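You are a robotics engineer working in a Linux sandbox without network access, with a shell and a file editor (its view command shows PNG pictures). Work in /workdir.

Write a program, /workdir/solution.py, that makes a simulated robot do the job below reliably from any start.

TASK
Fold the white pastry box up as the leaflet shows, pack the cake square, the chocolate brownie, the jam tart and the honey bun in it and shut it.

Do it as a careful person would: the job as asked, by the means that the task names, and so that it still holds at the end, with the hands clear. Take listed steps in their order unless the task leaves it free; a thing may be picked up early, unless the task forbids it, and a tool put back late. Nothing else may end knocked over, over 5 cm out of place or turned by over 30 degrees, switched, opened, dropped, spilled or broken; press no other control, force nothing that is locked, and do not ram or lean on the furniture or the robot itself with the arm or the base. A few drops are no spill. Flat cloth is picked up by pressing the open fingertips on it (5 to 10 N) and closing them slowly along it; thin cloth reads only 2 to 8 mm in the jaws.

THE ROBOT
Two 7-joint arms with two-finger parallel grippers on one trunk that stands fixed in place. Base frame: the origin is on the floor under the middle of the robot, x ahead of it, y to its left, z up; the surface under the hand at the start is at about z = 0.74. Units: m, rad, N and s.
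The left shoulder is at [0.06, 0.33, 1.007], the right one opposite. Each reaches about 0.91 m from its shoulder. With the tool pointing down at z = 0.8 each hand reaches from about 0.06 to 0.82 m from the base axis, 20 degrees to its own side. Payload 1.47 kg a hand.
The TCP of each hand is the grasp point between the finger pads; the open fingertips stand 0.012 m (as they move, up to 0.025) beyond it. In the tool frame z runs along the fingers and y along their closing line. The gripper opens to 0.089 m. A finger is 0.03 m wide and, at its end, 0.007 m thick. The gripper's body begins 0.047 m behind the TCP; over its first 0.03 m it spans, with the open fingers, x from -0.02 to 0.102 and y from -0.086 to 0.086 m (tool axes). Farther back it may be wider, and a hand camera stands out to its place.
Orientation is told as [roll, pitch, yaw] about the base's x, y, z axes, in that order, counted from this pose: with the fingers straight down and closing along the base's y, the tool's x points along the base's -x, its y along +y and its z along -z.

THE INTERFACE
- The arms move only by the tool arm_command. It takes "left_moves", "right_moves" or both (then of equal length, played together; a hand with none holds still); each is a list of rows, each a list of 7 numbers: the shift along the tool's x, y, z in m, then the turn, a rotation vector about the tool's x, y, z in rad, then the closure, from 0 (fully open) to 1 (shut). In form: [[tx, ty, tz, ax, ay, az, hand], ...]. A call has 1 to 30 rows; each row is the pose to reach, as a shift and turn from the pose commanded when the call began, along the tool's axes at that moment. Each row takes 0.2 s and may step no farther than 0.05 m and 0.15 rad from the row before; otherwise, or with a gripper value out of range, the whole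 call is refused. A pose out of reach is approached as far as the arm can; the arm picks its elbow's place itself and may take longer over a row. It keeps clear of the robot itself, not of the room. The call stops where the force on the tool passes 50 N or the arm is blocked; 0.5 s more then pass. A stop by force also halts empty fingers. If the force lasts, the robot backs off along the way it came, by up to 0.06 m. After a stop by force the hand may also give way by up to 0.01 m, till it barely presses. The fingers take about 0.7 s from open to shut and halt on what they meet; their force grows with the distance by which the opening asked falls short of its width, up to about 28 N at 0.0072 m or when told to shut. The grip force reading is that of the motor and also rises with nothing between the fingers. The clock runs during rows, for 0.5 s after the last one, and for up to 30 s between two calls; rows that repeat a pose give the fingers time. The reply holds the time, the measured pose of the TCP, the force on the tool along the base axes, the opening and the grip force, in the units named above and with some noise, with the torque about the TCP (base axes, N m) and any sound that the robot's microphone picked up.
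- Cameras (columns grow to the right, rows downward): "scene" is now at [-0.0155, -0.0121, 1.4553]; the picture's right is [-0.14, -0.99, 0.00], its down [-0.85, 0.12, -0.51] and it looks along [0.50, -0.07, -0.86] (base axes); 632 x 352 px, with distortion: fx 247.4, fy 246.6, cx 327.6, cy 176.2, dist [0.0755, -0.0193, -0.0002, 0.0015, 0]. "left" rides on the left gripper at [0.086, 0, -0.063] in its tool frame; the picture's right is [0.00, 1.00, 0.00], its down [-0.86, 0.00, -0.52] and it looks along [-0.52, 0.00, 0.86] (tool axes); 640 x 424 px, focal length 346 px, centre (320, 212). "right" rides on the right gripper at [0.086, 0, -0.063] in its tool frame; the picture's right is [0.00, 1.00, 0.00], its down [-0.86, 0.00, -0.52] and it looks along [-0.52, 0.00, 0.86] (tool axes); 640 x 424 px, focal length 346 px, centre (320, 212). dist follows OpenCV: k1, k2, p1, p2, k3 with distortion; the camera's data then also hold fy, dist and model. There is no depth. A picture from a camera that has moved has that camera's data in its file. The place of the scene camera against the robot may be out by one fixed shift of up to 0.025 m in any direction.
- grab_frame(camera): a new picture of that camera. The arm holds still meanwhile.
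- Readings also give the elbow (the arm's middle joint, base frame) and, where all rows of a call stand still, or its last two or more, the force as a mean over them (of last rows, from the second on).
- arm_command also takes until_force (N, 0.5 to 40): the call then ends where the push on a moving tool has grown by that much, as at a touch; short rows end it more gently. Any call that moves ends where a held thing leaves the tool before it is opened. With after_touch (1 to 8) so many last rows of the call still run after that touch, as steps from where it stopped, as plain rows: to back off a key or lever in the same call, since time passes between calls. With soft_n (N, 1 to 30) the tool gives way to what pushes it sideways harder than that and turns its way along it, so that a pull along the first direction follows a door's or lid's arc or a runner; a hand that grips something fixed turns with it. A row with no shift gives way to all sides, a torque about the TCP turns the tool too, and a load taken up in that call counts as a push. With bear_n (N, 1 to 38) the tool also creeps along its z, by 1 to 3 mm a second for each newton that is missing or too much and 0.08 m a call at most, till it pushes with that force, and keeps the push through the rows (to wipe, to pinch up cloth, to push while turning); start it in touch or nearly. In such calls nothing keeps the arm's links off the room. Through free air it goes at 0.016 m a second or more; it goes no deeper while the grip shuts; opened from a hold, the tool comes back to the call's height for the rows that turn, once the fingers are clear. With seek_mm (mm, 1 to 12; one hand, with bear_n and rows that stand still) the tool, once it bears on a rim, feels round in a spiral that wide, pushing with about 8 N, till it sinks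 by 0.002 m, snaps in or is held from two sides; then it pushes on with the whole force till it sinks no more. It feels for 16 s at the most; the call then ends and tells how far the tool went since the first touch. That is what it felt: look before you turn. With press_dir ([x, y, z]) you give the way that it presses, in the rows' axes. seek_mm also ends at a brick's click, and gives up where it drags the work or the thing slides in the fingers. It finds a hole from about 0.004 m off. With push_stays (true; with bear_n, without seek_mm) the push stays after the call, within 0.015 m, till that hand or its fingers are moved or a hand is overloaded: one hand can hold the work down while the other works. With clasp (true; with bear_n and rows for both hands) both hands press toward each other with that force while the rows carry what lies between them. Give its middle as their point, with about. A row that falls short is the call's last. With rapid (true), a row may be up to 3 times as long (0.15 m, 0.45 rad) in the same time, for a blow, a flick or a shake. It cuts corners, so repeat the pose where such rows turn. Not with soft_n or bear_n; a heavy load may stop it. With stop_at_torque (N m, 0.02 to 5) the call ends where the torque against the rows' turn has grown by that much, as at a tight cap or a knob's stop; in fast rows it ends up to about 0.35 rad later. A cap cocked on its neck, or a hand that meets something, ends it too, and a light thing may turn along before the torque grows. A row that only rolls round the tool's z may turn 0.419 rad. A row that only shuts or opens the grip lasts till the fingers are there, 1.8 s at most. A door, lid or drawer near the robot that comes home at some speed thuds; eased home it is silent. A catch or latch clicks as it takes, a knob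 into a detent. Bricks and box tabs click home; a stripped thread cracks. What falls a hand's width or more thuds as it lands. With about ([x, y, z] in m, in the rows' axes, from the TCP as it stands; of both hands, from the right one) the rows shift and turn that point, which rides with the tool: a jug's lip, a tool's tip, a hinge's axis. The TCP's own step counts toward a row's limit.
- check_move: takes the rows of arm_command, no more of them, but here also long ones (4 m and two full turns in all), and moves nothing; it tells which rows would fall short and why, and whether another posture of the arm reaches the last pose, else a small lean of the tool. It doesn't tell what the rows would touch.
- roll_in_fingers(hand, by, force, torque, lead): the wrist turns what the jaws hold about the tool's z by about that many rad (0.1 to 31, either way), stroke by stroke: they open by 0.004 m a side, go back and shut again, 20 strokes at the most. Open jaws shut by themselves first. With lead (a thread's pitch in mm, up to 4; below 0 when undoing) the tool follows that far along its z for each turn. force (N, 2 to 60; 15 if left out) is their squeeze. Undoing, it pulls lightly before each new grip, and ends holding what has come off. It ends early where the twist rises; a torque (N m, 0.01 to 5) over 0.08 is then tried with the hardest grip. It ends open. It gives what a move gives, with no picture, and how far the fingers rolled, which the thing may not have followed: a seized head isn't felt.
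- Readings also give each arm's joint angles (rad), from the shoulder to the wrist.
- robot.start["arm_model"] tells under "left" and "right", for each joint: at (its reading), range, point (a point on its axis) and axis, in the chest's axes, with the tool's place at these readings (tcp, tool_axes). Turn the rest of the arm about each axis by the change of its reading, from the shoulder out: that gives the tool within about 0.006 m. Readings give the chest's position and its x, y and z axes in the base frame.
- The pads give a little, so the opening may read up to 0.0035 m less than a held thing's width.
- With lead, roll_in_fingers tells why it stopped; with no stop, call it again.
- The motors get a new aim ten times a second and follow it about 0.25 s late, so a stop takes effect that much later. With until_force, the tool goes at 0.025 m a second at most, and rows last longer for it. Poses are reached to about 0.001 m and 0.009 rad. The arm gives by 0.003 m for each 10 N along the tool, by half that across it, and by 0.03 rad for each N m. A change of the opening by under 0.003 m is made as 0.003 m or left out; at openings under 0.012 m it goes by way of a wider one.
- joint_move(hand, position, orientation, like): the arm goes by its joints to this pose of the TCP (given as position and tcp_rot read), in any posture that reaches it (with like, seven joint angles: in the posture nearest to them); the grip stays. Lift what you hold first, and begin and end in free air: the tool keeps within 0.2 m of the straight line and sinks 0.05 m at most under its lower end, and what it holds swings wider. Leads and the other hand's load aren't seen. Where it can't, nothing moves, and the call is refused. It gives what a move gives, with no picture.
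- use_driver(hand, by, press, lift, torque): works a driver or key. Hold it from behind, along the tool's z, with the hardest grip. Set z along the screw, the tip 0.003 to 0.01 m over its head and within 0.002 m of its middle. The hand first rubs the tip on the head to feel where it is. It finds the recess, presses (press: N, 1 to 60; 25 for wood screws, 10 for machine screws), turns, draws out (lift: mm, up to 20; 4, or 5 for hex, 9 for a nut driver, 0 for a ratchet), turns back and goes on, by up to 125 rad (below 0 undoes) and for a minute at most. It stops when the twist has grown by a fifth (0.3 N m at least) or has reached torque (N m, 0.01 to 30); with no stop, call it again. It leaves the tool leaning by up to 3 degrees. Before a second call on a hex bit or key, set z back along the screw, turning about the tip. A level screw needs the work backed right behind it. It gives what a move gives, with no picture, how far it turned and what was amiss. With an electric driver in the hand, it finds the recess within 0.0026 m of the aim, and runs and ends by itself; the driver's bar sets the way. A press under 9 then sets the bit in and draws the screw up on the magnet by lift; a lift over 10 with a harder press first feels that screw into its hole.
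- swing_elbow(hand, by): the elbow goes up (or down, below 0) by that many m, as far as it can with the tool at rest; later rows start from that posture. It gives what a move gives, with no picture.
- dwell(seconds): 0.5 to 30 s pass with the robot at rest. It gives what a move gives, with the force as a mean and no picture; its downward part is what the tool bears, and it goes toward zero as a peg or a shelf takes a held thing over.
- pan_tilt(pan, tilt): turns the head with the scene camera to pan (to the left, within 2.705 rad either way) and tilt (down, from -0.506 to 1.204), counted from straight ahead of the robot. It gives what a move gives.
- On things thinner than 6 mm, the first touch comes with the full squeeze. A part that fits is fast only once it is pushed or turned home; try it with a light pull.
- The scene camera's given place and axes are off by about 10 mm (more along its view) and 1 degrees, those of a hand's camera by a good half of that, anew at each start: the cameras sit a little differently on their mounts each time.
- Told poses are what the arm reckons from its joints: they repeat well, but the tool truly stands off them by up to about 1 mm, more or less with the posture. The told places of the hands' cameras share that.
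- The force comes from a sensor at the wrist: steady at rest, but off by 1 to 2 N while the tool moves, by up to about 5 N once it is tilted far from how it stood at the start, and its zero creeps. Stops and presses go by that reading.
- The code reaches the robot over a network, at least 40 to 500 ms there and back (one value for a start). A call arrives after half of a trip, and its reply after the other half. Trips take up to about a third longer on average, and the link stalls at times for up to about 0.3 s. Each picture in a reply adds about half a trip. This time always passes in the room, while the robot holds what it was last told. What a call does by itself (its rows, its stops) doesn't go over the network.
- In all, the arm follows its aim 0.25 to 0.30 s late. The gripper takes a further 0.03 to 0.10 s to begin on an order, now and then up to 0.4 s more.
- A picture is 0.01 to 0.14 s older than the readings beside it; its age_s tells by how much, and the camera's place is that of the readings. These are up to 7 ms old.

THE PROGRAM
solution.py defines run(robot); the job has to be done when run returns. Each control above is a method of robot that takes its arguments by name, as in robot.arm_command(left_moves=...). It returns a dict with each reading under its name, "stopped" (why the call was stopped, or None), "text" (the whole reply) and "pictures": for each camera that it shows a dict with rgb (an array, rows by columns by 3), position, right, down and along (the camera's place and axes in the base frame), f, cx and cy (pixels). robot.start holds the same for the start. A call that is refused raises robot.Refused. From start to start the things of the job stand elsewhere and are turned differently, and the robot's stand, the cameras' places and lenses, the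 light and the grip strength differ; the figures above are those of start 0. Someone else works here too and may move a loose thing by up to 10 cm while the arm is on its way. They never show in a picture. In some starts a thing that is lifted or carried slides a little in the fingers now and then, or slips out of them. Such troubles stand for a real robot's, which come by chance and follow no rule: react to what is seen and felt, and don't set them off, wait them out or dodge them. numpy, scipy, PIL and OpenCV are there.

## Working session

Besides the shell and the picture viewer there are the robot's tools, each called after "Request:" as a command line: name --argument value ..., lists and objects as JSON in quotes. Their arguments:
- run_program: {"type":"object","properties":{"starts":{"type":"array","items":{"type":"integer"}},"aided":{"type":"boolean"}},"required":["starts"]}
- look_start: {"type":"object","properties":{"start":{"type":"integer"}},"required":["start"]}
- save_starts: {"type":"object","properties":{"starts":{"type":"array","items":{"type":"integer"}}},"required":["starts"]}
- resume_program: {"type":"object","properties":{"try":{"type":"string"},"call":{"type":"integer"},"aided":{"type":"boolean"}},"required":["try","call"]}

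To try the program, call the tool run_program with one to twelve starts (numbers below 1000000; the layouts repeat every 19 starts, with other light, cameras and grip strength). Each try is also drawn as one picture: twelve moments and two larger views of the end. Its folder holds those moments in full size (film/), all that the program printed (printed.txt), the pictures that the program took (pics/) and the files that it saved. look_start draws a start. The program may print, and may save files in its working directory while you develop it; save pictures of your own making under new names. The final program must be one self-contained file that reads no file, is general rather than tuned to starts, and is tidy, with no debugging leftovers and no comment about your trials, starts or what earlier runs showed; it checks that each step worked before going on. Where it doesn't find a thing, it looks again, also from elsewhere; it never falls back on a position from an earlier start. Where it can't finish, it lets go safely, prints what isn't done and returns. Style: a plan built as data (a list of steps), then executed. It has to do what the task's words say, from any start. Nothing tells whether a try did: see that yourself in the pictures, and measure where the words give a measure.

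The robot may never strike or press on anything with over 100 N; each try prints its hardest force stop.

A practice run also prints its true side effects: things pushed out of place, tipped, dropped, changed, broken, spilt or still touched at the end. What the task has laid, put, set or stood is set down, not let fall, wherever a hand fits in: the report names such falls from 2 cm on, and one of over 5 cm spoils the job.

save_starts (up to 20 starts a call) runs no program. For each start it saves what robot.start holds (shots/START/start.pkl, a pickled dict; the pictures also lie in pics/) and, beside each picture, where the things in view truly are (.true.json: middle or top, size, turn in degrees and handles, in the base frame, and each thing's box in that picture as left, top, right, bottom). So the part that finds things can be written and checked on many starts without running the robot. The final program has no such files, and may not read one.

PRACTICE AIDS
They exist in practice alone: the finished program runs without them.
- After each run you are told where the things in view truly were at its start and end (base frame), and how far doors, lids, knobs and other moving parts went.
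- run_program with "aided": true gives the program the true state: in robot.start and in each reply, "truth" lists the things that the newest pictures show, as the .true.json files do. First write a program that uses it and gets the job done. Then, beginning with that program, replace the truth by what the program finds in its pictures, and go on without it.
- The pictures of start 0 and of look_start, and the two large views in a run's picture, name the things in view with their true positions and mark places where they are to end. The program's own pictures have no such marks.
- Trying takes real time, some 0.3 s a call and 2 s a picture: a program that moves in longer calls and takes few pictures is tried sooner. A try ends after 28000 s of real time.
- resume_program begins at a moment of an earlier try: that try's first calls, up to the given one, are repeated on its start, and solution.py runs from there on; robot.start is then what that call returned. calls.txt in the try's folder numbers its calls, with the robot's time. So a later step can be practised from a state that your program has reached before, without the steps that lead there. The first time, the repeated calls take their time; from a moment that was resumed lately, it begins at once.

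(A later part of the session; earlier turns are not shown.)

```bash
cd /workdir && ./lg 060_start0 11 | cut -c1-220 | head -120; wc -l src/*.py
```

```text
== 11 roll the inner wall over the ears after call 119 t=232.9
   120 roll_inner_w:16 L[1,113,135]F[0,0,0]g74/0 fs=77 d[0,-1]-0 
   121 roll_inner_w:17 L[0,98,55]F[1,0,0]g74/0  d[0,-1]-0 
   122 brace_sides:11 R[-1,-82,105]F[0,0,0]g89/0  d[0,-1]-0 
   123 brace_sides:12 R[1,-82,41]F[0,0,4]g59/0 fs=92 ns=91 d[1,-1]-0 
   124 brace_sides:13 R[3,-82,37]F[0,0,9]g60/2.4  d[1,-1]-0 
   125 roll_inner_w:19 L[0,67,76]F[1,1,0]g74/1.5 fw=89 d[1,-1]-0 
   126 roll_inner_w:20 L[1,67,29]F[0,-2,2]g36/0.4 wt=98 iw=29 d[1,-3]-0 stopped in row 14 (left hand): the held thing left the tool; 
   127 roll_inner_w:20 L[1,69,26]F[0,-2,4]g36/1.2 iw=34 d[1,-3]-0 
   128 roll_inner_w:22 L[1,75,19]F[-1,-1,6]g21/28 fw=89 wt=96 iw=64 d[1,-3]-0 
   129 roll_inner_w:32 L[1,77,20]F[0,-3,7]g15/28 wt=74 iw=97 d[1,-4]-0 
   130 roll_inner_w:32 L[1,77,20]F[-2,1,9]g15/29 ffe=92 nfe=92 fw=91 wt=71 iw=101 d[1,-4]-0 
   131 roll_inner_w:32 L[0,79,20]F[-1,-5,7]g12/28 ffe=90 nfe=90 fbe=88 nbe=88 wt=67 iw=108 d[-1,-3]-0 
   132 roll_inner_w:32 L[0,81,18]F[-4,1,12]g10/28 wt=76 iw=105 d[-1,-2]-0 
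   133 roll_inner_w:32 L[0,77,14]F[0,0,0]g26/0 iw=102 d[-1,-2]-0 
   134 roll_inner_w:32 L[0,83,10]F[-1,-2,0]g10/28 fbe=84 nbe=85 d[-1,0]-0 
   135 roll_inner_w:32 L[1,83,14]F[-3,4,8]g12/27 wt=80 iw=101 tilt=2 d[0,-1]-1 heard: click, click
   136 roll_inner_w:32 L[1,83,14]F[-3,4,8]g12/28 fbe=82 d[-1,-1]-1 
   137 roll_inner_w:35 L[0,83,59]F[0,0,0]g0/23 fbe=81 d[-1,0]-1 
   138 roll_inner_w:37 L[0,81,51]F[-8,9,25]g0/22 wt=91 iw=88 d[-1,-1]-1 
   139 ease:5 L[0,83,118]F[0,0,0]g0/23  d[-1,-1]-1 
   140 ease:2 L[2,-6,144]F[0,0,0]g67/0  d[-1,0]-1 left hand out of reach, approached as far as the arm can: row 9 (row 9: the arm would meet the other arm; short by 0.007 m and 0.087 rad)
  !! a pose was out of reach
   141 let_go:7 L[1,2,235]F[0,0,0]g89/0  d[-1,0]-1 
   142 let_go:7 R[0,-84,132]F[0,0,0]g82/0 fs=89 fbe=71 nbe=78 d[-13,-2]-1 
   143 look_down:4 L[-6,84,193]F[0,0,0]g89/0 R[21,-151,194]F[1,-1,1]g88/0  d[-13,-2]-1 
  true fs=89 ffe=90 nfe=90 fbe=71 nbe=78 fw=89 wt=91 iw=88 x=334 y=-182 yaw=-5 | err fbe=13.1 nbe=6.2 wt=34.2 iw=-87.8
   146 roll_inner_w:16 L[0,88,152]F[0,0,0]g74/0  d[1,-1]-0 
   147 roll_inner_w:17 L[-1,73,72]F[0,0,0]g74/0  d[1,-1]-0 
   148 brace_sides:11 R[1,-82,93]F[0,0,0]g64/0  d[1,-1]-0 
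   149 brace_sides:12 R[1,-81,41]F[0,0,4]g59/1.1 nbe=80 tilt=2 d[1,-1]-0 
   150 brace_sides:13 R[0,-81,32]F[0,0,4]g60/0.6  d[1,-1]-0 
   151 roll_inner_w:19 L[0,68,76]F[0,0,0]g74/0 tilt=0 d[-8,-1]-2 
   152 roll_inner_w:20 L[-1,69,24]F[0,0,0]g36/0  d[-8,-7]-2 
   153 roll_inner_w:22 L[-1,75,16]F[0,-1,0]g10/28  d[-5,-8]-0 
   154 roll_inner_w:32 L[0,76,17]F[0,-5,2]g12/28 wt=89 tilt=5 d[-5,-7]+1 
   155 roll_inner_w:32 L[1,77,21]F[-1,0,6]g10/28 nbe=77 tilt=1 d[-5,-6]-0 
   156 roll_inner_w:32 L[-1,81,17]F[0,-3,1]g10/28 fbe=66 nbe=75 bw=-1 tilt=5 d[-7,-3]-0 
   157 roll_inner_w:32 L[-1,80,16]F[-2,1,6]g10/28 fbe=71 bw=1 tilt=0 d[-7,-3]-0 
   158 roll_inner_w:32 L[-1,76,15]F[0,0,0]g26/0  d[-7,-2]-0 
   159 roll_inner_w:32 L[0,84,11]F[0,-1,0]g9/28 fbe=69 d[-7,1]-0 
   160 roll_inner_w:32 L[1,81,15]F[-1,2,8]g11/28 fbe=71 tilt=2 d[-5,-2]-0 
   161 roll_inner_w:32 L[1,79,16]F[-1,1,7]g11/28  d[-5,-4]-0 
   162 roll_inner_w:32 L[-2,79,12]F[0,-5,-7]g12/28 fbe=66 wt=86 bw=-1 tilt=5 d[-8,-3]-0 
   163 roll_inner_w:32 L[1,77,20]F[0,0,3]g10/28 fbe=71 bw=3 tilt=3 d[-5,-6]-0 
   164 roll_inner_w:32 L[-2,82,13]F[0,-4,-6]g10/28 fbe=64 bw=-2 d[-8,-1]-0 
   165 roll_inner_w:32 L[0,82,13]F[0,0,0]g9/28 fbe=71 bw=2 tilt=1 d[-7,-1]-0 
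   166 roll_inner_w:32 L[0,77,15]F[0,0,0]g26/0  d[-7,-1]-0 
   167 roll_inner_w:32 L[0,83,11]F[0,0,1]g9/28  d[-7,0]-0 
   168 roll_inner_w:32 L[1,80,16]F[-1,2,8]g11/27 tilt=2 d[-6,-3]-0 
   169 roll_inner_w:32 L[1,80,16]F[-1,1,8]g11/28  d[-5,-4]-0 
   170 roll_inner_w:32 L[-2,79,11]F[1,-5,-7]g12/28 fbe=66 wt=84 bw=-1 tilt=5 d[-9,-3]-0 
   171 roll_inner_w:32 L[1,77,20]F[-1,1,4]g10/27 fbe=71 bw=3 tilt=3 d[-6,-6]-0 
   172 roll_inner_w:32 L[-2,82,13]F[0,-3,-6]g10/27 fbe=62 bw=-2 d[-8,-1]-0 
   173 roll_inner_w:32 L[-1,82,14]F[0,0,0]g9/28 fbe=71 bw=2 tilt=1 d[-8,-1]-0 
   174 roll_inner_w:32 L[-1,76,15]F[0,0,0]g26/0  d[-8,-1]-0 
   175 roll_inner_w:32 L[-1,84,11]F[0,0,4]g9/28 fbe=69 d[-8,1]-0 
   176 roll_inner_w:32 L[1,80,16]F[0,1,7]g12/28 fbe=71 tilt=2 d[-6,-3]-0 
   177 roll_inner_w:32 L[1,81,15]F[-1,2,8]g11/28  d[-7,-3]-0 
   178 roll_inner_w:35 L[0,83,60]F[0,0,0]g0/21 tilt=0 d[-7,-1]-0 
   179 roll_inner_w:37 L[0,80,51]F[-6,8,26]g0/22 wt=89 iw=90 d[-7,-2]-0 
   180 ease:5 L[-1,82,118]F[0,0,0]g0/21  d[-7,-1]-0 
   181 ease:2 L[2,-5,142]F[0,0,0]g67/0  d[-7,-1]-0 left hand out of reach, approached as far as the arm can: row 9 (row 9: the arm would meet the other arm; short by 0.007 m and 0.105 rad)
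  !! a pose was out of reach
   182 let_go:7 L[0,4,232]F[0,0,0]g89/0  d[-7,-1]-0 
   183 let_go:7 R[-1,-82,134]F[0,0,0]g80/0 nbe=70 d[-5,-4]-0 
   184 look_down:4 L[-7,82,195]F[0,0,0]g89/0 R[23,-151,202]F[1,-1,1]g89/0  d[-5,-4]-0 
  true fs=90 ns=91 ffe=90 nfe=90 fbe=71 nbe=70 fw=89 wt=89 iw=90 x=328 y=-185 yaw=-5 | err fbe=13.1 nbe=13.6 wt=35.6 iw=-89.3
   187 roll_inner_w:16 L[0,88,154]F[0,-1,0]g75/0  d[0,0]+0 
   188 roll_inner_w:17 L[1,74,74]F[0,0,0]g75/0  d[0,0]+0 
   189 brace_sides:11 R[1,-82,92]F[0,0,0]g62/0  d[0,0]+0 
   190 brace_sides:12 R[0,-82,39]F[0,0,0]g58/0  d[0,0]+0 
   191 brace_sides:13 R[0,-82,14]F[0,0,0]g58/0  d[0,0]+0 
   192 roll_inner_w:19 L[1,67,78]F[0,2,1]g76/1.9 fbe=68 bw=1 d[1,0]+0 
   193 roll_inner_w:20 L[1,69,27]F[0,3,2]g36/2.2  d[1,0]+0 
   194 roll_inner_w:22 L[3,80,19]F[1,9,4]g10/28 fbe=71 nbe=70 iw=93 d[2,-3]+0 
   195 roll_inner_w:32 L[3,77,19]F[4,0,2]g14/28 wt=86 d[2,-3]+0 
   196 roll_inner_w:32 L[2,80,20]F[-2,8,6]g11/27 wt=88 d[2,-3]+0 
   197 roll_inner_w:32 L[3,79,19]F[2,-1,2]g12/28 wt=86 d[2,-3]+0 
   198 roll_inner_w:32 L[2,81,18]F[1,3,5]g10/28  d[2,-2]+0 
   199 roll_inner_w:32 L[0,75,16]F[0,0,0]g26/0  d[2,-2]+0 
   200 roll_inner_w:32 L[1,81,13]F[0,-3,2]g10/28  d[2,-2]+0 
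   201 roll_inner_w:32 L[1,82,15]F[-1,3,7]g12/28  d[3,-2]+0 
   202 roll_inner_w:32 L[1,82,15]F[-1,5,7]g12/28  d[3,-2]+0 
   203 roll_inner_w:32 L[0,78,13]F[2,-2,-6]g15/28 wt=84 d[1,-1]+0 
   204 roll_inner_w:32 L[1,80,20]F[0,8,5]g10/28 bw=3 tilt=2 d[3,-3]+0 
   205 roll_inner_w:32 L[0,81,14]F[1,-3,-7]g12/28 wt=84 bw=0 tilt=0 d[1,-1]+0 
   206 roll_inner_w:32 L[1,81,15]F[0,4,0]g10/28  d[2,-2]+0 
   207 roll_inner_w:32 L[0,75,16]F[0,0,0]g26/0  d[2,-2]+0 
   208 roll_inner_w:32 L[0,81,12]F[-1,-3,0]g10/28  d[2,-2]+0 
   209 roll_inner_w:32 L[1,82,16]F[-3,4,7]g12/28  d[3,-2]+0 
   210 roll_inner_w:32 L[1,82,16]F[-2,4,7]g12/28  d[3,-2]+0 
   211 roll_inner_w:32 L[0,78,14]F[0,0,-8]g16/28 wt=84 d[2,-2]+0 
   212 roll_inner_w:32 L[2,79,21]F[-2,8,3]g10/28 bw=3 tilt=3 d[4,-3]+0 
   213 roll_inner_w:32 L[0,80,15]F[0,-2,-8]g13/27 wt=82 bw=1 tilt=1 d[2,-1]+0 
   214 roll_inner_w:32 L[1,81,15]F[-1,2,-1]g10/28  d[3,-2]+0 
   215 roll_inner_w:32 L[0,76,16]F[-1,0,0]g26/0  d[3,-2]+0 
   216 roll_inner_w:32 L[0,82,13]F[1,-2,2]g10/28  d[3,-2]+0 
   217 roll_inner_w:32 L[1,82,15]F[-2,4,7]g12/28  d[3,-2]+0 
   218 roll_inner_w:32 L[1,83,15]F[-2,5,7]g12/28  d[3,-2]+0 
   219 roll_inner_w:35 L[0,81,61]F[0,0,0]g0/22  d[3,-2]+0 
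   220 roll_inner_w:37 L[1,80,51]F[-9,9,26]g0/22 wt=90 iw=89 d[3,-2]+0 
   221 ease:5 L[0,81,119]F[-1,0,0]g0/22  d[3,-2]+0 
   222 ease:2 L[2,-6,143]F[0,0,0]g66/0  d[3,-2]+0 left hand out of reach, approached as far as the arm can: row 9 (row 9: the arm would meet the other arm; short by 0.007 m and 0.087 rad)
  !! a pose was out of reach
   223 let_go:7 L[0,3,234]F[-1,0,0]g88/0  d[3,-2]+0 
   224 let_go:7 R[1,-81,134]F[0,0,0]g80/0  d[2,-3]+0 
   225 look_down:4 L[-4,83,194]F[0,0,0]g88/0 R[27,-151,202]F[1,-1,1]g89/0  d[2,-3]+0 
  true fs=90 ns=91 ffe=90 nfe=90 fbe=71 nbe=70 fw=89 wt=90 iw=89 x=329 y=-188 yaw=-5 | err fbe=13.1 nbe=13.8 wt=34.3 iw=-87.9
  !! a pose was out of reach
FAILED Failed(Failed('a pose was out of reach')) 
  !! dev
== end 228 fs=90 ns=91 ffe=90 nfe=90 fbe=71 nbe=70 fw=89 wt=90 iw=89 x=329 y=-188 yaw=-5
  257 src/a_core.py
  103 src/b2_things.py
  291 src/b_vision.py
  712 src/c_job.py
   70 src/d_plan.py
   35 src/dev.py
   64 src/dev2.py
   23 src/x_collect.py
   20 src/x_drag.py
    9 src/x_exp.py
   21 src/x_squeeze.py
 1605 total
```

```bash
cd /workdir && cat src/a_core.py
```

```text
"""Folds the pastry box, packs the four pastries into it and shuts it.

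Lengths are in mm, with z counted from the table top; angles are in degrees. In the box's own
frame X points away from the robot and Y from the lid toward the front wall.
"""
import re
from collections import namedtuple
from contextlib import suppress

import cv2
import numpy as np
from scipy.ndimage import uniform_filter, uniform_filter1d
from scipy.spatial.transform import Rotation

X, Y, UP = np.eye(3)
TABLE = 740.0 * UP
HANDS = ("left", "right")
OWN_SIDE = {"left": 1, "right": -1}
OPEN = 88.9
DOWN = np.diag([-1.0, 1.0, -1.0])
EASY_POSTURE = {"left": [0.4, 0.0, 0.4, 2.2, 0.4, 0.7, -1.1], "right": [0.5, -0.6, -0.6, 2.4, -0.1, 1.2, -1.5]}


class Failed(Exception):
    """A step did not have its effect."""


# ---------------------------------------------------------------------------------- geometry

def sin(deg):
    return np.sin(np.radians(deg))


def cos(deg):
    return np.cos(np.radians(deg))


def unit(v):
    return v / np.linalg.norm(v, axis=-1, keepdims=True)


def turn(axis, deg):
    return cv2.Rodrigues(np.radians(deg) * np.asarray(axis, float))[0]


def turn_between(a, b):
    return Rotation.from_matrix(a.T @ b).as_rotvec()


def axes(along, camera):
    """The tool's axes, from the way its fingers point and the side that its camera is on."""
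    z = unit(along)
    x = unit(camera - (camera @ z) * z)
    return np.column_stack([x, np.cross(z, x), z])


def upright(yaw):
    return turn(UP, yaw) @ DOWN


COMPASS = np.array([(cos(a), sin(a), 0) for a in range(0, 360, 10)]).T


def apart(a, b):
    """How far two convex point sets are apart, seen from above; below 0 if they overlap."""
    return ((a @ COMPASS).min(axis=0) - (b @ COMPASS).max(axis=0)).max()


def block(width, depth, height=0):
    """The corners of a block that is `width` along y and `depth` along x."""
    return np.array([(x * depth / 2, y * width / 2, z) for x in (-1, 1) for y in (-1, 1) for z in (0, height)])


def tip_reach(gap):
    """How far the fingertips stand beyond the TCP at this opening."""
    return np.sqrt(55.0 ** 2 - (35.5 - (OPEN - gap) / 2) ** 2) - 29.8


class Pose:
    """The TCP's place, the tool's axes and the opening asked of the jaws."""

    def __init__(self, p, R, gap):
        self.p, self.R, self.gap = np.array(p, float), R, gap

    @property
    def tip(self):
        return self.p + tip_reach(self.gap) * self.R[:, 2]

    def opened(self, gap):
        return Pose(self.p, self.R, gap)

    def shifted(self, by):
        return Pose(self.p + by, self.R, self.gap)

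    def raised(self, by):
        return self.shifted(by * UP)

    def toward(self, other, t):
        R = self.R @ Rotation.from_rotvec(t * turn_between(self.R, other.R)).as_matrix()
        return Pose(self.p + t * (other.p - self.p), R, self.gap + t * (other.gap - self.gap))


class Frame:
    """A place and a heading on the table."""

    def __init__(self, x, y, yaw):
        self.x, self.y, self.yaw = x, y, yaw
        self.origin, self.R = np.array([x, y, 0.0]), turn(UP, yaw)

    def at(self, p):
        return self.origin + np.asarray(p, float) @ self.R.T

    def local(self, p):
        return (p - self.origin) @ self.R

    def tip(self, p, R, gap=0, ask=None, pad=None, low=False):
        """The pose that brings the fingertips to p when they stand `gap` apart.

        With `pad` it is the tip of the finger on that side, with `low` the tips' lower corner.
        """
        point = np.array([0, 0, tip_reach(gap)])
        if pad is not None:
            point[1] = np.sign(R[:, 1] @ pad) * gap / 2
        if low:
            point[0] = -15 * np.clip(10 * R[2, 0], -1, 1)
        return Pose(self.at(p - R @ point), self.R @ R, gap if ask is None else ask)

    def swung(self, pose, pivot, axis, deg):
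        R, centre = turn(self.R @ axis, deg), self.at(pivot)
        return Pose(centre + R @ (pose.p - centre), R @ pose.R, pose.gap)


ROOM = Frame(0, 0, 0)


# -------------------------------------------------------------------------------------- arms

class Arms:
    """Moves the hands through lists of poses and keeps the newest readings."""

    def __init__(self, robot):
        self.robot, self.reply = robot, robot.start
        self.aim = {hand: self.pose(hand) for hand in HANDS}
        self.clicks = 0

    def pose(self, hand):
        R = Rotation.from_euler("xyz", self.reply[hand + "_tcp_rot"]).as_matrix() @ DOWN
        return Pose(1000 * np.array(self.reply[hand + "_position"]) - TABLE, R, self.gap(hand))

    def gap(self, hand):
        return 1000 * self.reply[hand + "_finger_gap"]

    def grip(self, hand):
        return self.reply[hand + "_gripper_force"]

    def take_up(self, hand):
        """Counts the next rows from where the hand truly is."""
        pose = self.pose(hand)
        self.aim[hand] = Pose(pose.p, pose.R, self.aim[hand].gap)

    def rows(self, paths, step, twist):
        """Cuts the paths, which run in step with each other, into rows of a legal length."""
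        rows = {hand: [] for hand in paths}
        at = self.aim
        for i in range(max(map(len, paths.values()))):
            to = {hand: path[min(i, len(path) - 1)] for hand, path in paths.items()}
            size = max(max(np.linalg.norm(to[hand].p - at[hand].p) / step,
                           np.linalg.norm(turn_between(at[hand].R, to[hand].R)) / twist) for hand in paths)
            count = max(1, int(np.ceil(size - 1e-6)))
            for hand in paths:
                rows[hand] += [at[hand].toward(to[hand], (k + 1) / count) for k in range(count)]
            at = to
        return rows

    def move(self, step=35, twist=0.12, options=None, on_slip=None, **paths):
        """Goes through the poses. A call also ends where a grip slackens; `on_slip` may then object to going on."""
        rows = self.rows({h: p if isinstance(p, list) else [p] for h, p in paths.items()}, step, twist)
        while any(rows.values()):
            batch = {hand: poses[:30] for hand, poses in rows.items()}
            done = self.send(batch, options or {})
            if self.reply["stopped"] and "held thing left" not in self.reply["text"]:
                raise Failed("the arm was stopped: " + str(self.reply["stopped"]))
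            if "out of reach" in self.reply["text"]:
                raise Failed("a pose was out of reach")
            rows = {hand: poses[done:] for hand, poses in rows.items()}
            if self.reply["stopped"]:
                rows = self.rows(rows, step, twist)
                if on_slip:
                    on_slip()

    def send(self, batch, options):
        """Plays one call's rows and tells how many of them are done."""
        moves = {}
        for hand, poses in batch.items():
            aim = self.aim[hand]
            moves[hand + "_moves"] = [[*map(float, aim.R.T @ (q.p - aim.p) / 1000),
                                       *map(float, turn_between(aim.R, q.R)),
                                       float(np.clip(1 - q.gap / OPEN, 0, 1))] for q in poses]
        self.reply = self.robot.arm_command(**moves, **options)
        self.clicks += self.reply["text"].count("click")
        stop = re.search(r"stopped in row (\d+)", self.reply["text"])
        for hand, poses in batch.items():
            done = int(stop.group(1)) - 1 if stop else len(poses)
            self.aim[hand] = poses[min(done, len(poses) - 1)]
            if self.reply["stopped"] or options or "out of reach" in self.reply["text"]:
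                self.take_up(hand)
        return done

    def travel(self, **goals):
        """Goes through free air, turning each wrist the way round that its range allows."""
        ways = {hand: self.wrist_way(hand, goal) for hand, goal in goals.items()}
        if max(map(len, ways.values())) > 1:
            ways = {hand: way if len(way) > 1 else [self.aim[hand].toward(way[0], t) for t in (1 / 3, 2 / 3, 1)]
                    for hand, way in ways.items()}
        self.move(step=45, twist=0.145, **ways)

    def wrist_way(self, hand, goal):
        def wrist(R):
            yaw = np.degrees(np.arctan2(-R[1, 0] - R[0, 1], R[1, 1] - R[0, 0]))
            return (OWN_SIDE[hand] * yaw + 45) % 360 - 45

        aim = self.aim[hand]
        first, last = wrist(aim.R), wrist(goal.R)
        first += 360 * round((np.degrees(self.reply[hand + "_joint angles"][6]) + 180 - first) / 360)
        if abs(last - first) < 120:
            return [goal]
        return [Pose(aim.p + t * (goal.p - aim.p), upright(OWN_SIDE[hand] * (first + t * (last - first))),
                     aim.gap + t * (goal.gap - aim.gap)) for t in (1 / 3, 2 / 3)] + [goal]

    def unwind(self, hand):
        """Brings an arm whose shoulder has wound up back to its easy posture; the tool ends where it is."""
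        if abs(self.reply[hand + "_joint angles"][0] - EASY_POSTURE[hand][0]) > 0.7:
            with suppress(self.robot.Refused):
                self.reply = self.robot.joint_move(hand=hand, position=list(self.reply[hand + "_position"]),
                                                   orientation=list(self.reply[hand + "_tcp_rot"]), like=EASY_POSTURE[hand])
                self.take_up(hand)

    def bear(self, hand, force, rows=5, stays=True):
        """Presses straight down; with `stays` the push lasts while the other hand works."""
        aim = self.aim[hand]
        options = {"bear_n": force, "press_dir": [float(v) for v in aim.R.T @ -UP], "push_stays": stays}
        self.move(options=options, **{hand: [aim] * rows})

    def ease_off(self, hand, by=100):
        self.move(**{hand: self.aim[hand].raised(by)})
        self.take_up(hand)

    def let_go(self, hand):
        """Opens a hand a little and draws it back and up, clear of the box."""
        now = self.pose(hand)
        if now.tip[2] < 150 or self.grip(hand) > 5 and now.gap > 1:
            loose = now.opened(min(now.gap + 22, OPEN) if now.gap > 1 else 0)
            back = loose.shifted(25 * unit(UP - now.R[:, 2]))
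            with suppress(Failed, self.robot.Refused):
                self.move(**{hand: [loose] * 3 + [back, back.raised(max(60, 150 - back.tip[2]))]})
            self.take_up(hand)
```

```bash
cd /workdir && cat src/d_plan.py src/x_exp.py src/dev.py src/dev2.py mk lg
```

```text
# ----------------------------------------------------------------------------------- the plan

# folds: for each fold that the step moves, the angle that it should rest at and the least that will do.
# A fold that cameras can't make out has no angle given; the step itself then tells where it is.
Step = namedtuple("Step", "name act args folds", defaults=((), None))
SIDE, EAR = (73, 45), (92, 80)

PLAN = [
    Step("find the blank and the table's edge", survey),
    Step("find the pastries", list_pastries),
    Step("slide the blank to the table's edge", drag_to_edge),
    Step("raise the near side", raise_near_side, (), {"near side": (74, 62), "far side": (27, 14)}),
    Step("raise the far side", raise_far_side, (), {"far side": (77, 62)}),
    Step("fold the near back ear in", fold_near_back_ear, (), {"near side": SIDE, "near back ear": EAR}),
    Step("fold the far back ear in", fold_far_back_ear, (), {"far side": SIDE, "far back ear": EAR}),
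    Step("fold the far front ear in", fold_front_ear, ("far",), {"far side": SIDE, "far front ear": EAR}),
    Step("fold the near front ear in", fold_front_ear, ("near",), {"near side": SIDE, "near front ear": EAR}),
    Step("crease the front wall", crease_front_wall, (), {"front wall": (18, 10)}),
    Step("raise the front wall", raise_front_wall, (), {"front wall": (46, 33), "wall top": (48, 25)}),
    Step("roll the inner wall over the ears", roll_inner_wall, (),
         {"front wall": (89, 83), "inner wall": (None, 60), "far side": (90, 83), "near side": (90, 83)}),
    Step("raise the back wall", crease_back_wall, (), {"back wall": (30, 20)}),
    Step("fold the lid's wings and flap", crease_lid, (), {"far wing": (63, 45), "near wing": (63, 45), "flap": (64, 48)}),
    Step("square the wings", square_wings, (), {"back wall": (24, 12), "far wing": (92, 76), "near wing": (92, 76)}),
    Step("pack the chocolate brownie", pack, (BROWNIE, (-44, -24, 0))),
    Step("pack the honey bun", pack, (BUN, (-20, 42, 90))),
    Step("pack the jam tart", pack, (TART, (42, 20, 0))),
    Step("pack the cake square", pack, (CAKE, (25, -44, 90))),
    Step("slide the box to the middle", slide_to_middle, (), {}),
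    Step("shut the lid", shut_lid, (),
         {"back wall": (89, 80), "lid": (91, 84), "far wing": (90, 55), "near wing": (90, 55), "flap": (86, 45)}),
]
TRIES = 3


def check_folds(job, folds):
    expected = {name: usual for name, (usual, _) in folds.items() if usual}
    job.state.update(expected)
    job.measure(expected)
    return [name for name, (_, least) in folds.items() if job.state[name] < least]


def carry_out(job, step):
    """Does a step and checks it; after a miss it lets go, looks and tries again."""
    for _ in range(TRIES):
        trouble = None
        try:
            step.act(job, *step.args)
        except (Failed, job.robot.Refused) as error:
            trouble = error
            for hand in HANDS:
                job.arms.let_go(hand)
        if step.folds is not None:
            short = check_folds(job, step.folds)
            trouble = short and (trouble or "not folded far enough: " + ", ".join(short))
        if not trouble:
            return
    raise Failed(trouble)


def run(robot):
    job = Job(robot)
    for i, step in enumerate(PLAN):
        try:
            carry_out(job, step)
        except (Failed, robot.Refused) as trouble:
            print(f"Could not {step.name}: {trouble}. Not done: " + "; ".join(rest.name for rest in PLAN[i:]))
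            return

_ease = Arms.ease_off
def ease(A, hand, by=100):
    if hand == 'right':
        A.travel(left=viewpoint(JOB.box, (0, -82, 40), axes(-cos(35) * UP - sin(35) * Y, -Y), 230)); JOB.view('left'); JOB.view('right')
        log('right', A.pose('right').tip, A.aim['right'].tip, A.reply['right_contact_force'])
        for k in range(10): A.move(right=A.aim['right'].raised(2.5))
    _ease(A, hand, by)
Arms.ease_off = ease

# ---- development overlay
import pickle, time
np.set_printoptions(precision=1, suppress=True, linewidth=200)
TRUTH = {}
SHORT = {'left side':'far side','right side':'near side','left front ear':'far front ear','right front ear':'near front ear','left back ear':'far back ear','right back ear':'near back ear','front wall':'front wall','wall top':'wall top','inner wall':'inner wall','back wall':'back wall','lid':'lid','left lid wing':'far wing','right lid wing':'near wing','lid flap':'flap'}
def abbr(n): return ''.join(w[0] for w in n.split()) if ' ' in n else n
def log(*a):
    with open('log.txt', 'a') as f: f.write(' '.join(map(str, a)) + '\n')
def true_state(T=None):
    T = TRUTH if T is None else T
    s = {b: T[a]['now'] for a, b in SHORT.items() if a in T}
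    if 'white pastry box' in T:
        b = T['white pastry box']; s.update(x=b['centre'][0]*1000, y=b['centre'][1]*1000, yaw=b['yaw'] % 360 - 180, tilt=b['tilt'])
    return s
def fmt(s): return ' '.join(f'{abbr(k)}={v:.0f}' for k, v in s.items() if isinstance(k, str) and (abs(v) > 2.5 or k in ('yaw',)))
def fresh(r): return {x['name'].replace('white pastry box ', ''): x for x in r.get('truth') or []}
class Spy:
    def __init__(s, r, n=0):
        s.r, s.n, s.start, s.tag, s.last = r, n, r.start, '', r.start
        TRUTH.update(fresh(r.start)); s.recent = {}
    def __getattr__(s, k):
        f = getattr(s.r, k)
        if not callable(f) or k == 'Refused': return f
        def g(**a):
            s.n += 1; r = f(**a); TRUTH.update(fresh(r))
            if 'left_tcp_rot' in r: s.last = r
            if k != 'grab_frame': s.recent = {}
            else:
                s.recent.update(fresh(r))
                p = dict(r['pictures'][a['camera']]); p['rgb'] = cv2.imencode('.png', p['rgb'])[1]
                with open('views.pkl', 'ab') as o:
                    pickle.dump(dict(n=s.n, tag=s.tag, cam=a['camera'], pic=p, truth=fresh(r), all=dict(TRUTH), reply={k: v for k, v in s.last.items() if k not in ('pictures', 'truth')}), o)
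            return r
        return g

# ---- development hooks
import sys, traceback, base64
SPY = None
def extra(r):
    skip = ('time', 'left_', 'right_', 'chest', 'head', 'left joints', 'right joints')
    return ' | '.join(l for l in r['text'].split('\n') if not l.startswith(skip))
_send = Arms.send
def send(A, batch, options):
    before = dict(TRUTH); done = _send(A, batch, options); f = sys._getframe(2)
    while f.f_code.co_name in ('travel', 'bear', 'ease_off', 'hold_down'): f = f.f_back
    B = JOB.box if 'x' in JOB.state else ROOM; t = true_state(fresh(A.reply)); o = true_state(before); s = ''
    for h in batch:
        q = A.pose(h); s += f" {h[0].upper()}{B.local(q.p + q.R[:, 2] * tip_reach(A.gap(h))).round().astype(int).tolist()}F{(B.R.T @ A.reply[h + '_contact_force']).round().astype(int).tolist()}g{A.gap(h):.0f}/{A.grip(h):.{int(A.grip(h) < 5 and A.grip(h) > 0.3)}f}".replace(', ', ',')
    ch = ' '.join(f'{abbr(k)}={v:.0f}' for k, v in t.items() if k not in ('x', 'y', 'yaw') and abs(v - o.get(k, 0)) > 1.5)
    d = f" d{B.local(np.array([t['x'], t['y'], 0]))[:2].round().astype(int).tolist()}{t['yaw'] - B.yaw:+.0f}".replace(', ', ',') if 'x' in t else ''
    log(f'   {SPY.n} {f.f_code.co_name[:12]}:{f.f_lineno - f.f_code.co_firstlineno}{s} {ch}{d} {extra(A.reply)[:200]}')
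    return done
Arms.send = send
_measure = Job.measure
def measure(job, folds=()):
    try: _measure(job, folds)
    finally:
        t = true_state(SPY.recent); SPY.recent = {}
        err = {k: job.state[k] - v for k, v in t.items() if k in job.state}
        log('  seen', fmt(job.state), '| true', fmt(t), '| err', ' '.join(f'{abbr(k)}={v:.1f}' for k, v in err.items() if abs(v) > (1.5 if k in ('x', 'y') else 0.9 if k == 'yaw' else 3)))
        if CHEAT and t:
            bad = {k: t[k] for k, v in err.items() if abs(v) > (3.5 if k in ('x', 'y') else 2 if k == 'yaw' else 5)}
            if bad: log('  CHEAT', list(bad)); job.state.update(bad)
Job.measure = measure
_failed = Failed.__init__
def failed(e, *a):
    _failed(e, *a); log('  !!', *a)
Failed.__init__ = failed
_held = held_offset
def held_offset(job, p):
    SPY.tag = 'held' + p.name; o = _held(job, p); t = SPY.recent.get(p.name)
    log('  held', o[:2], 'true', t and (np.array(t['centre']) * 1000 - TABLE - job.arms.pose('left').tip), 'F', job.arms.grip('left')); return o
_look = look_into_tray
def look_into_tray(job):
    SPY.tag = 'tray'; r = _look(job)
    log('  tray', {k[-4:]: (job.box.local(job.places[k].origin)[:2].round(), k in TRUTH and job.box.local(np.array(TRUTH[k]['centre']) * 1000)[:2].round()) for k in r}); return r
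_carry_out = carry_out
def carry_out(job, step):
    i = PLAN.index(step)
    if not FROM <= i <= TO: return
    SPY.tag = f'{i}'; log(f'== {i} {step.name} after call {SPY.n} t={SPY.last["time"]}')
    with open('jobs.pkl', 'ab') as o: pickle.dump((SPY.n, i, dict(state=job.state, back=job.leaflet and (job.leaflet.x, job.leaflet.y, job.leaflet.yaw), edge=job.edge and (job.edge.x, job.edge.y, job.edge.yaw), places={k: (v.x, v.y, v.yaw) for k, v in job.places.items()}, aim={h: (a.p, a.R, a.gap) for h, a in job.arms.aim.items()})), o)
    try: _carry_out(job, step)
    except Exception as e:
        log('FAILED', repr(e), '' if isinstance(e, Failed) else traceback.format_exc()); raise Failed('dev') from None
    if i == 0: log('  edge', job.edge.x, job.edge.yaw, 'leaflet', job.leaflet.origin, job.leaflet.yaw, fmt(job.state), '| true', fmt(true_state()))
    if i == 1: log('  places', {k[:4]: ((v.origin - np.array(TRUTH[k]['centre']) * 1000)[:2].round() if k in TRUTH else v.origin.round()) for k, v in job.places.items()})
_init = Job.__init__
def init(job, robot):
    global JOB, SPY
    SPY = Spy(robot, AT); _init(job, SPY); JOB = job
    if SAVED:
        d = pickle.loads(base64.b64decode(SAVED)); job.state, job.leaflet = d['state'], Frame(*d['back']); job.edge = Frame(*d['edge'])
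        job.places = {k: Frame(*v) for k, v in d['places'].items()}; job.arms.aim = {h: Pose(*a) for h, a in d['aim'].items()}
Job.__init__ = init
_run = run
def run(robot):
    _run(robot); log('== end', SPY.n, fmt(true_state()))
#!/usr/bin/env python3
# mk [final] | mk dev [from=RUN:STEP] [to=N] [cheat=0/1]
import sys,glob,pickle,base64,py_compile
a=dict(x.split('=') for x in sys.argv[2:]); rd=lambda f:open('/workdir/src/'+f).read()
src=''.join(rd(f) for f in('a_core.py','b_vision.py','b2_things.py','c_job.py','d_plan.py'))
if sys.argv[1]=='dev':
    at,fr,saved=0,0,''
    if 'from' in a:
        run,step=a['from'].split(':'); d=glob.glob(f'/workdir/runs/{run}*')[0]
        with open(d+'/jobs.pkl','rb') as f:
            while True:
                at,fr,j=pickle.load(f)
                if fr==int(step): break
        saved=base64.b64encode(pickle.dumps(j)).decode(); print('resume',d.split('/')[-1],'call',at)
    src+=rd('dev.py')+f"AT,FROM,TO,CHEAT,SAVED={at},{fr},{a.get('to',99)},{a.get('cheat',1)},'{saved}'\n"+rd('dev2.py')+(rd(a['exp']) if 'exp' in a else '')
open('/workdir/solution.py','w').write(src); py_compile.compile('/workdir/solution.py',doraise=True)
#!/bin/bash
# lg RUN [STEP...] : summary lines, or all lines of these steps
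d=$(ls -d /workdir/runs/$1* | head -1); shift
if [ -z "$1" ]; then grep -v '^   [0-9]' $d/log.txt | sed -E 's/^  seen .*\| true/  true/; s/ after call/ @/' | cut -c1-${W:-170} | paste -sd' ' | sed 's/ == /\n/g' | sed -E 's/ +/ /g; s/^([0-9]+) [^@]*@ ([0-9]+) t=[0-9.]+/\1@\2/'; else
for s in "$@"; do sed -n "/^== $s /,/^== $((s+1)) /p" $d/log.txt | grep -v "^== $((s+1)) " | sed -E 's/^  seen .*\| true/  true/; s/the commanded pose.*//' | cut -c1-${W:-200}; done; fi
```

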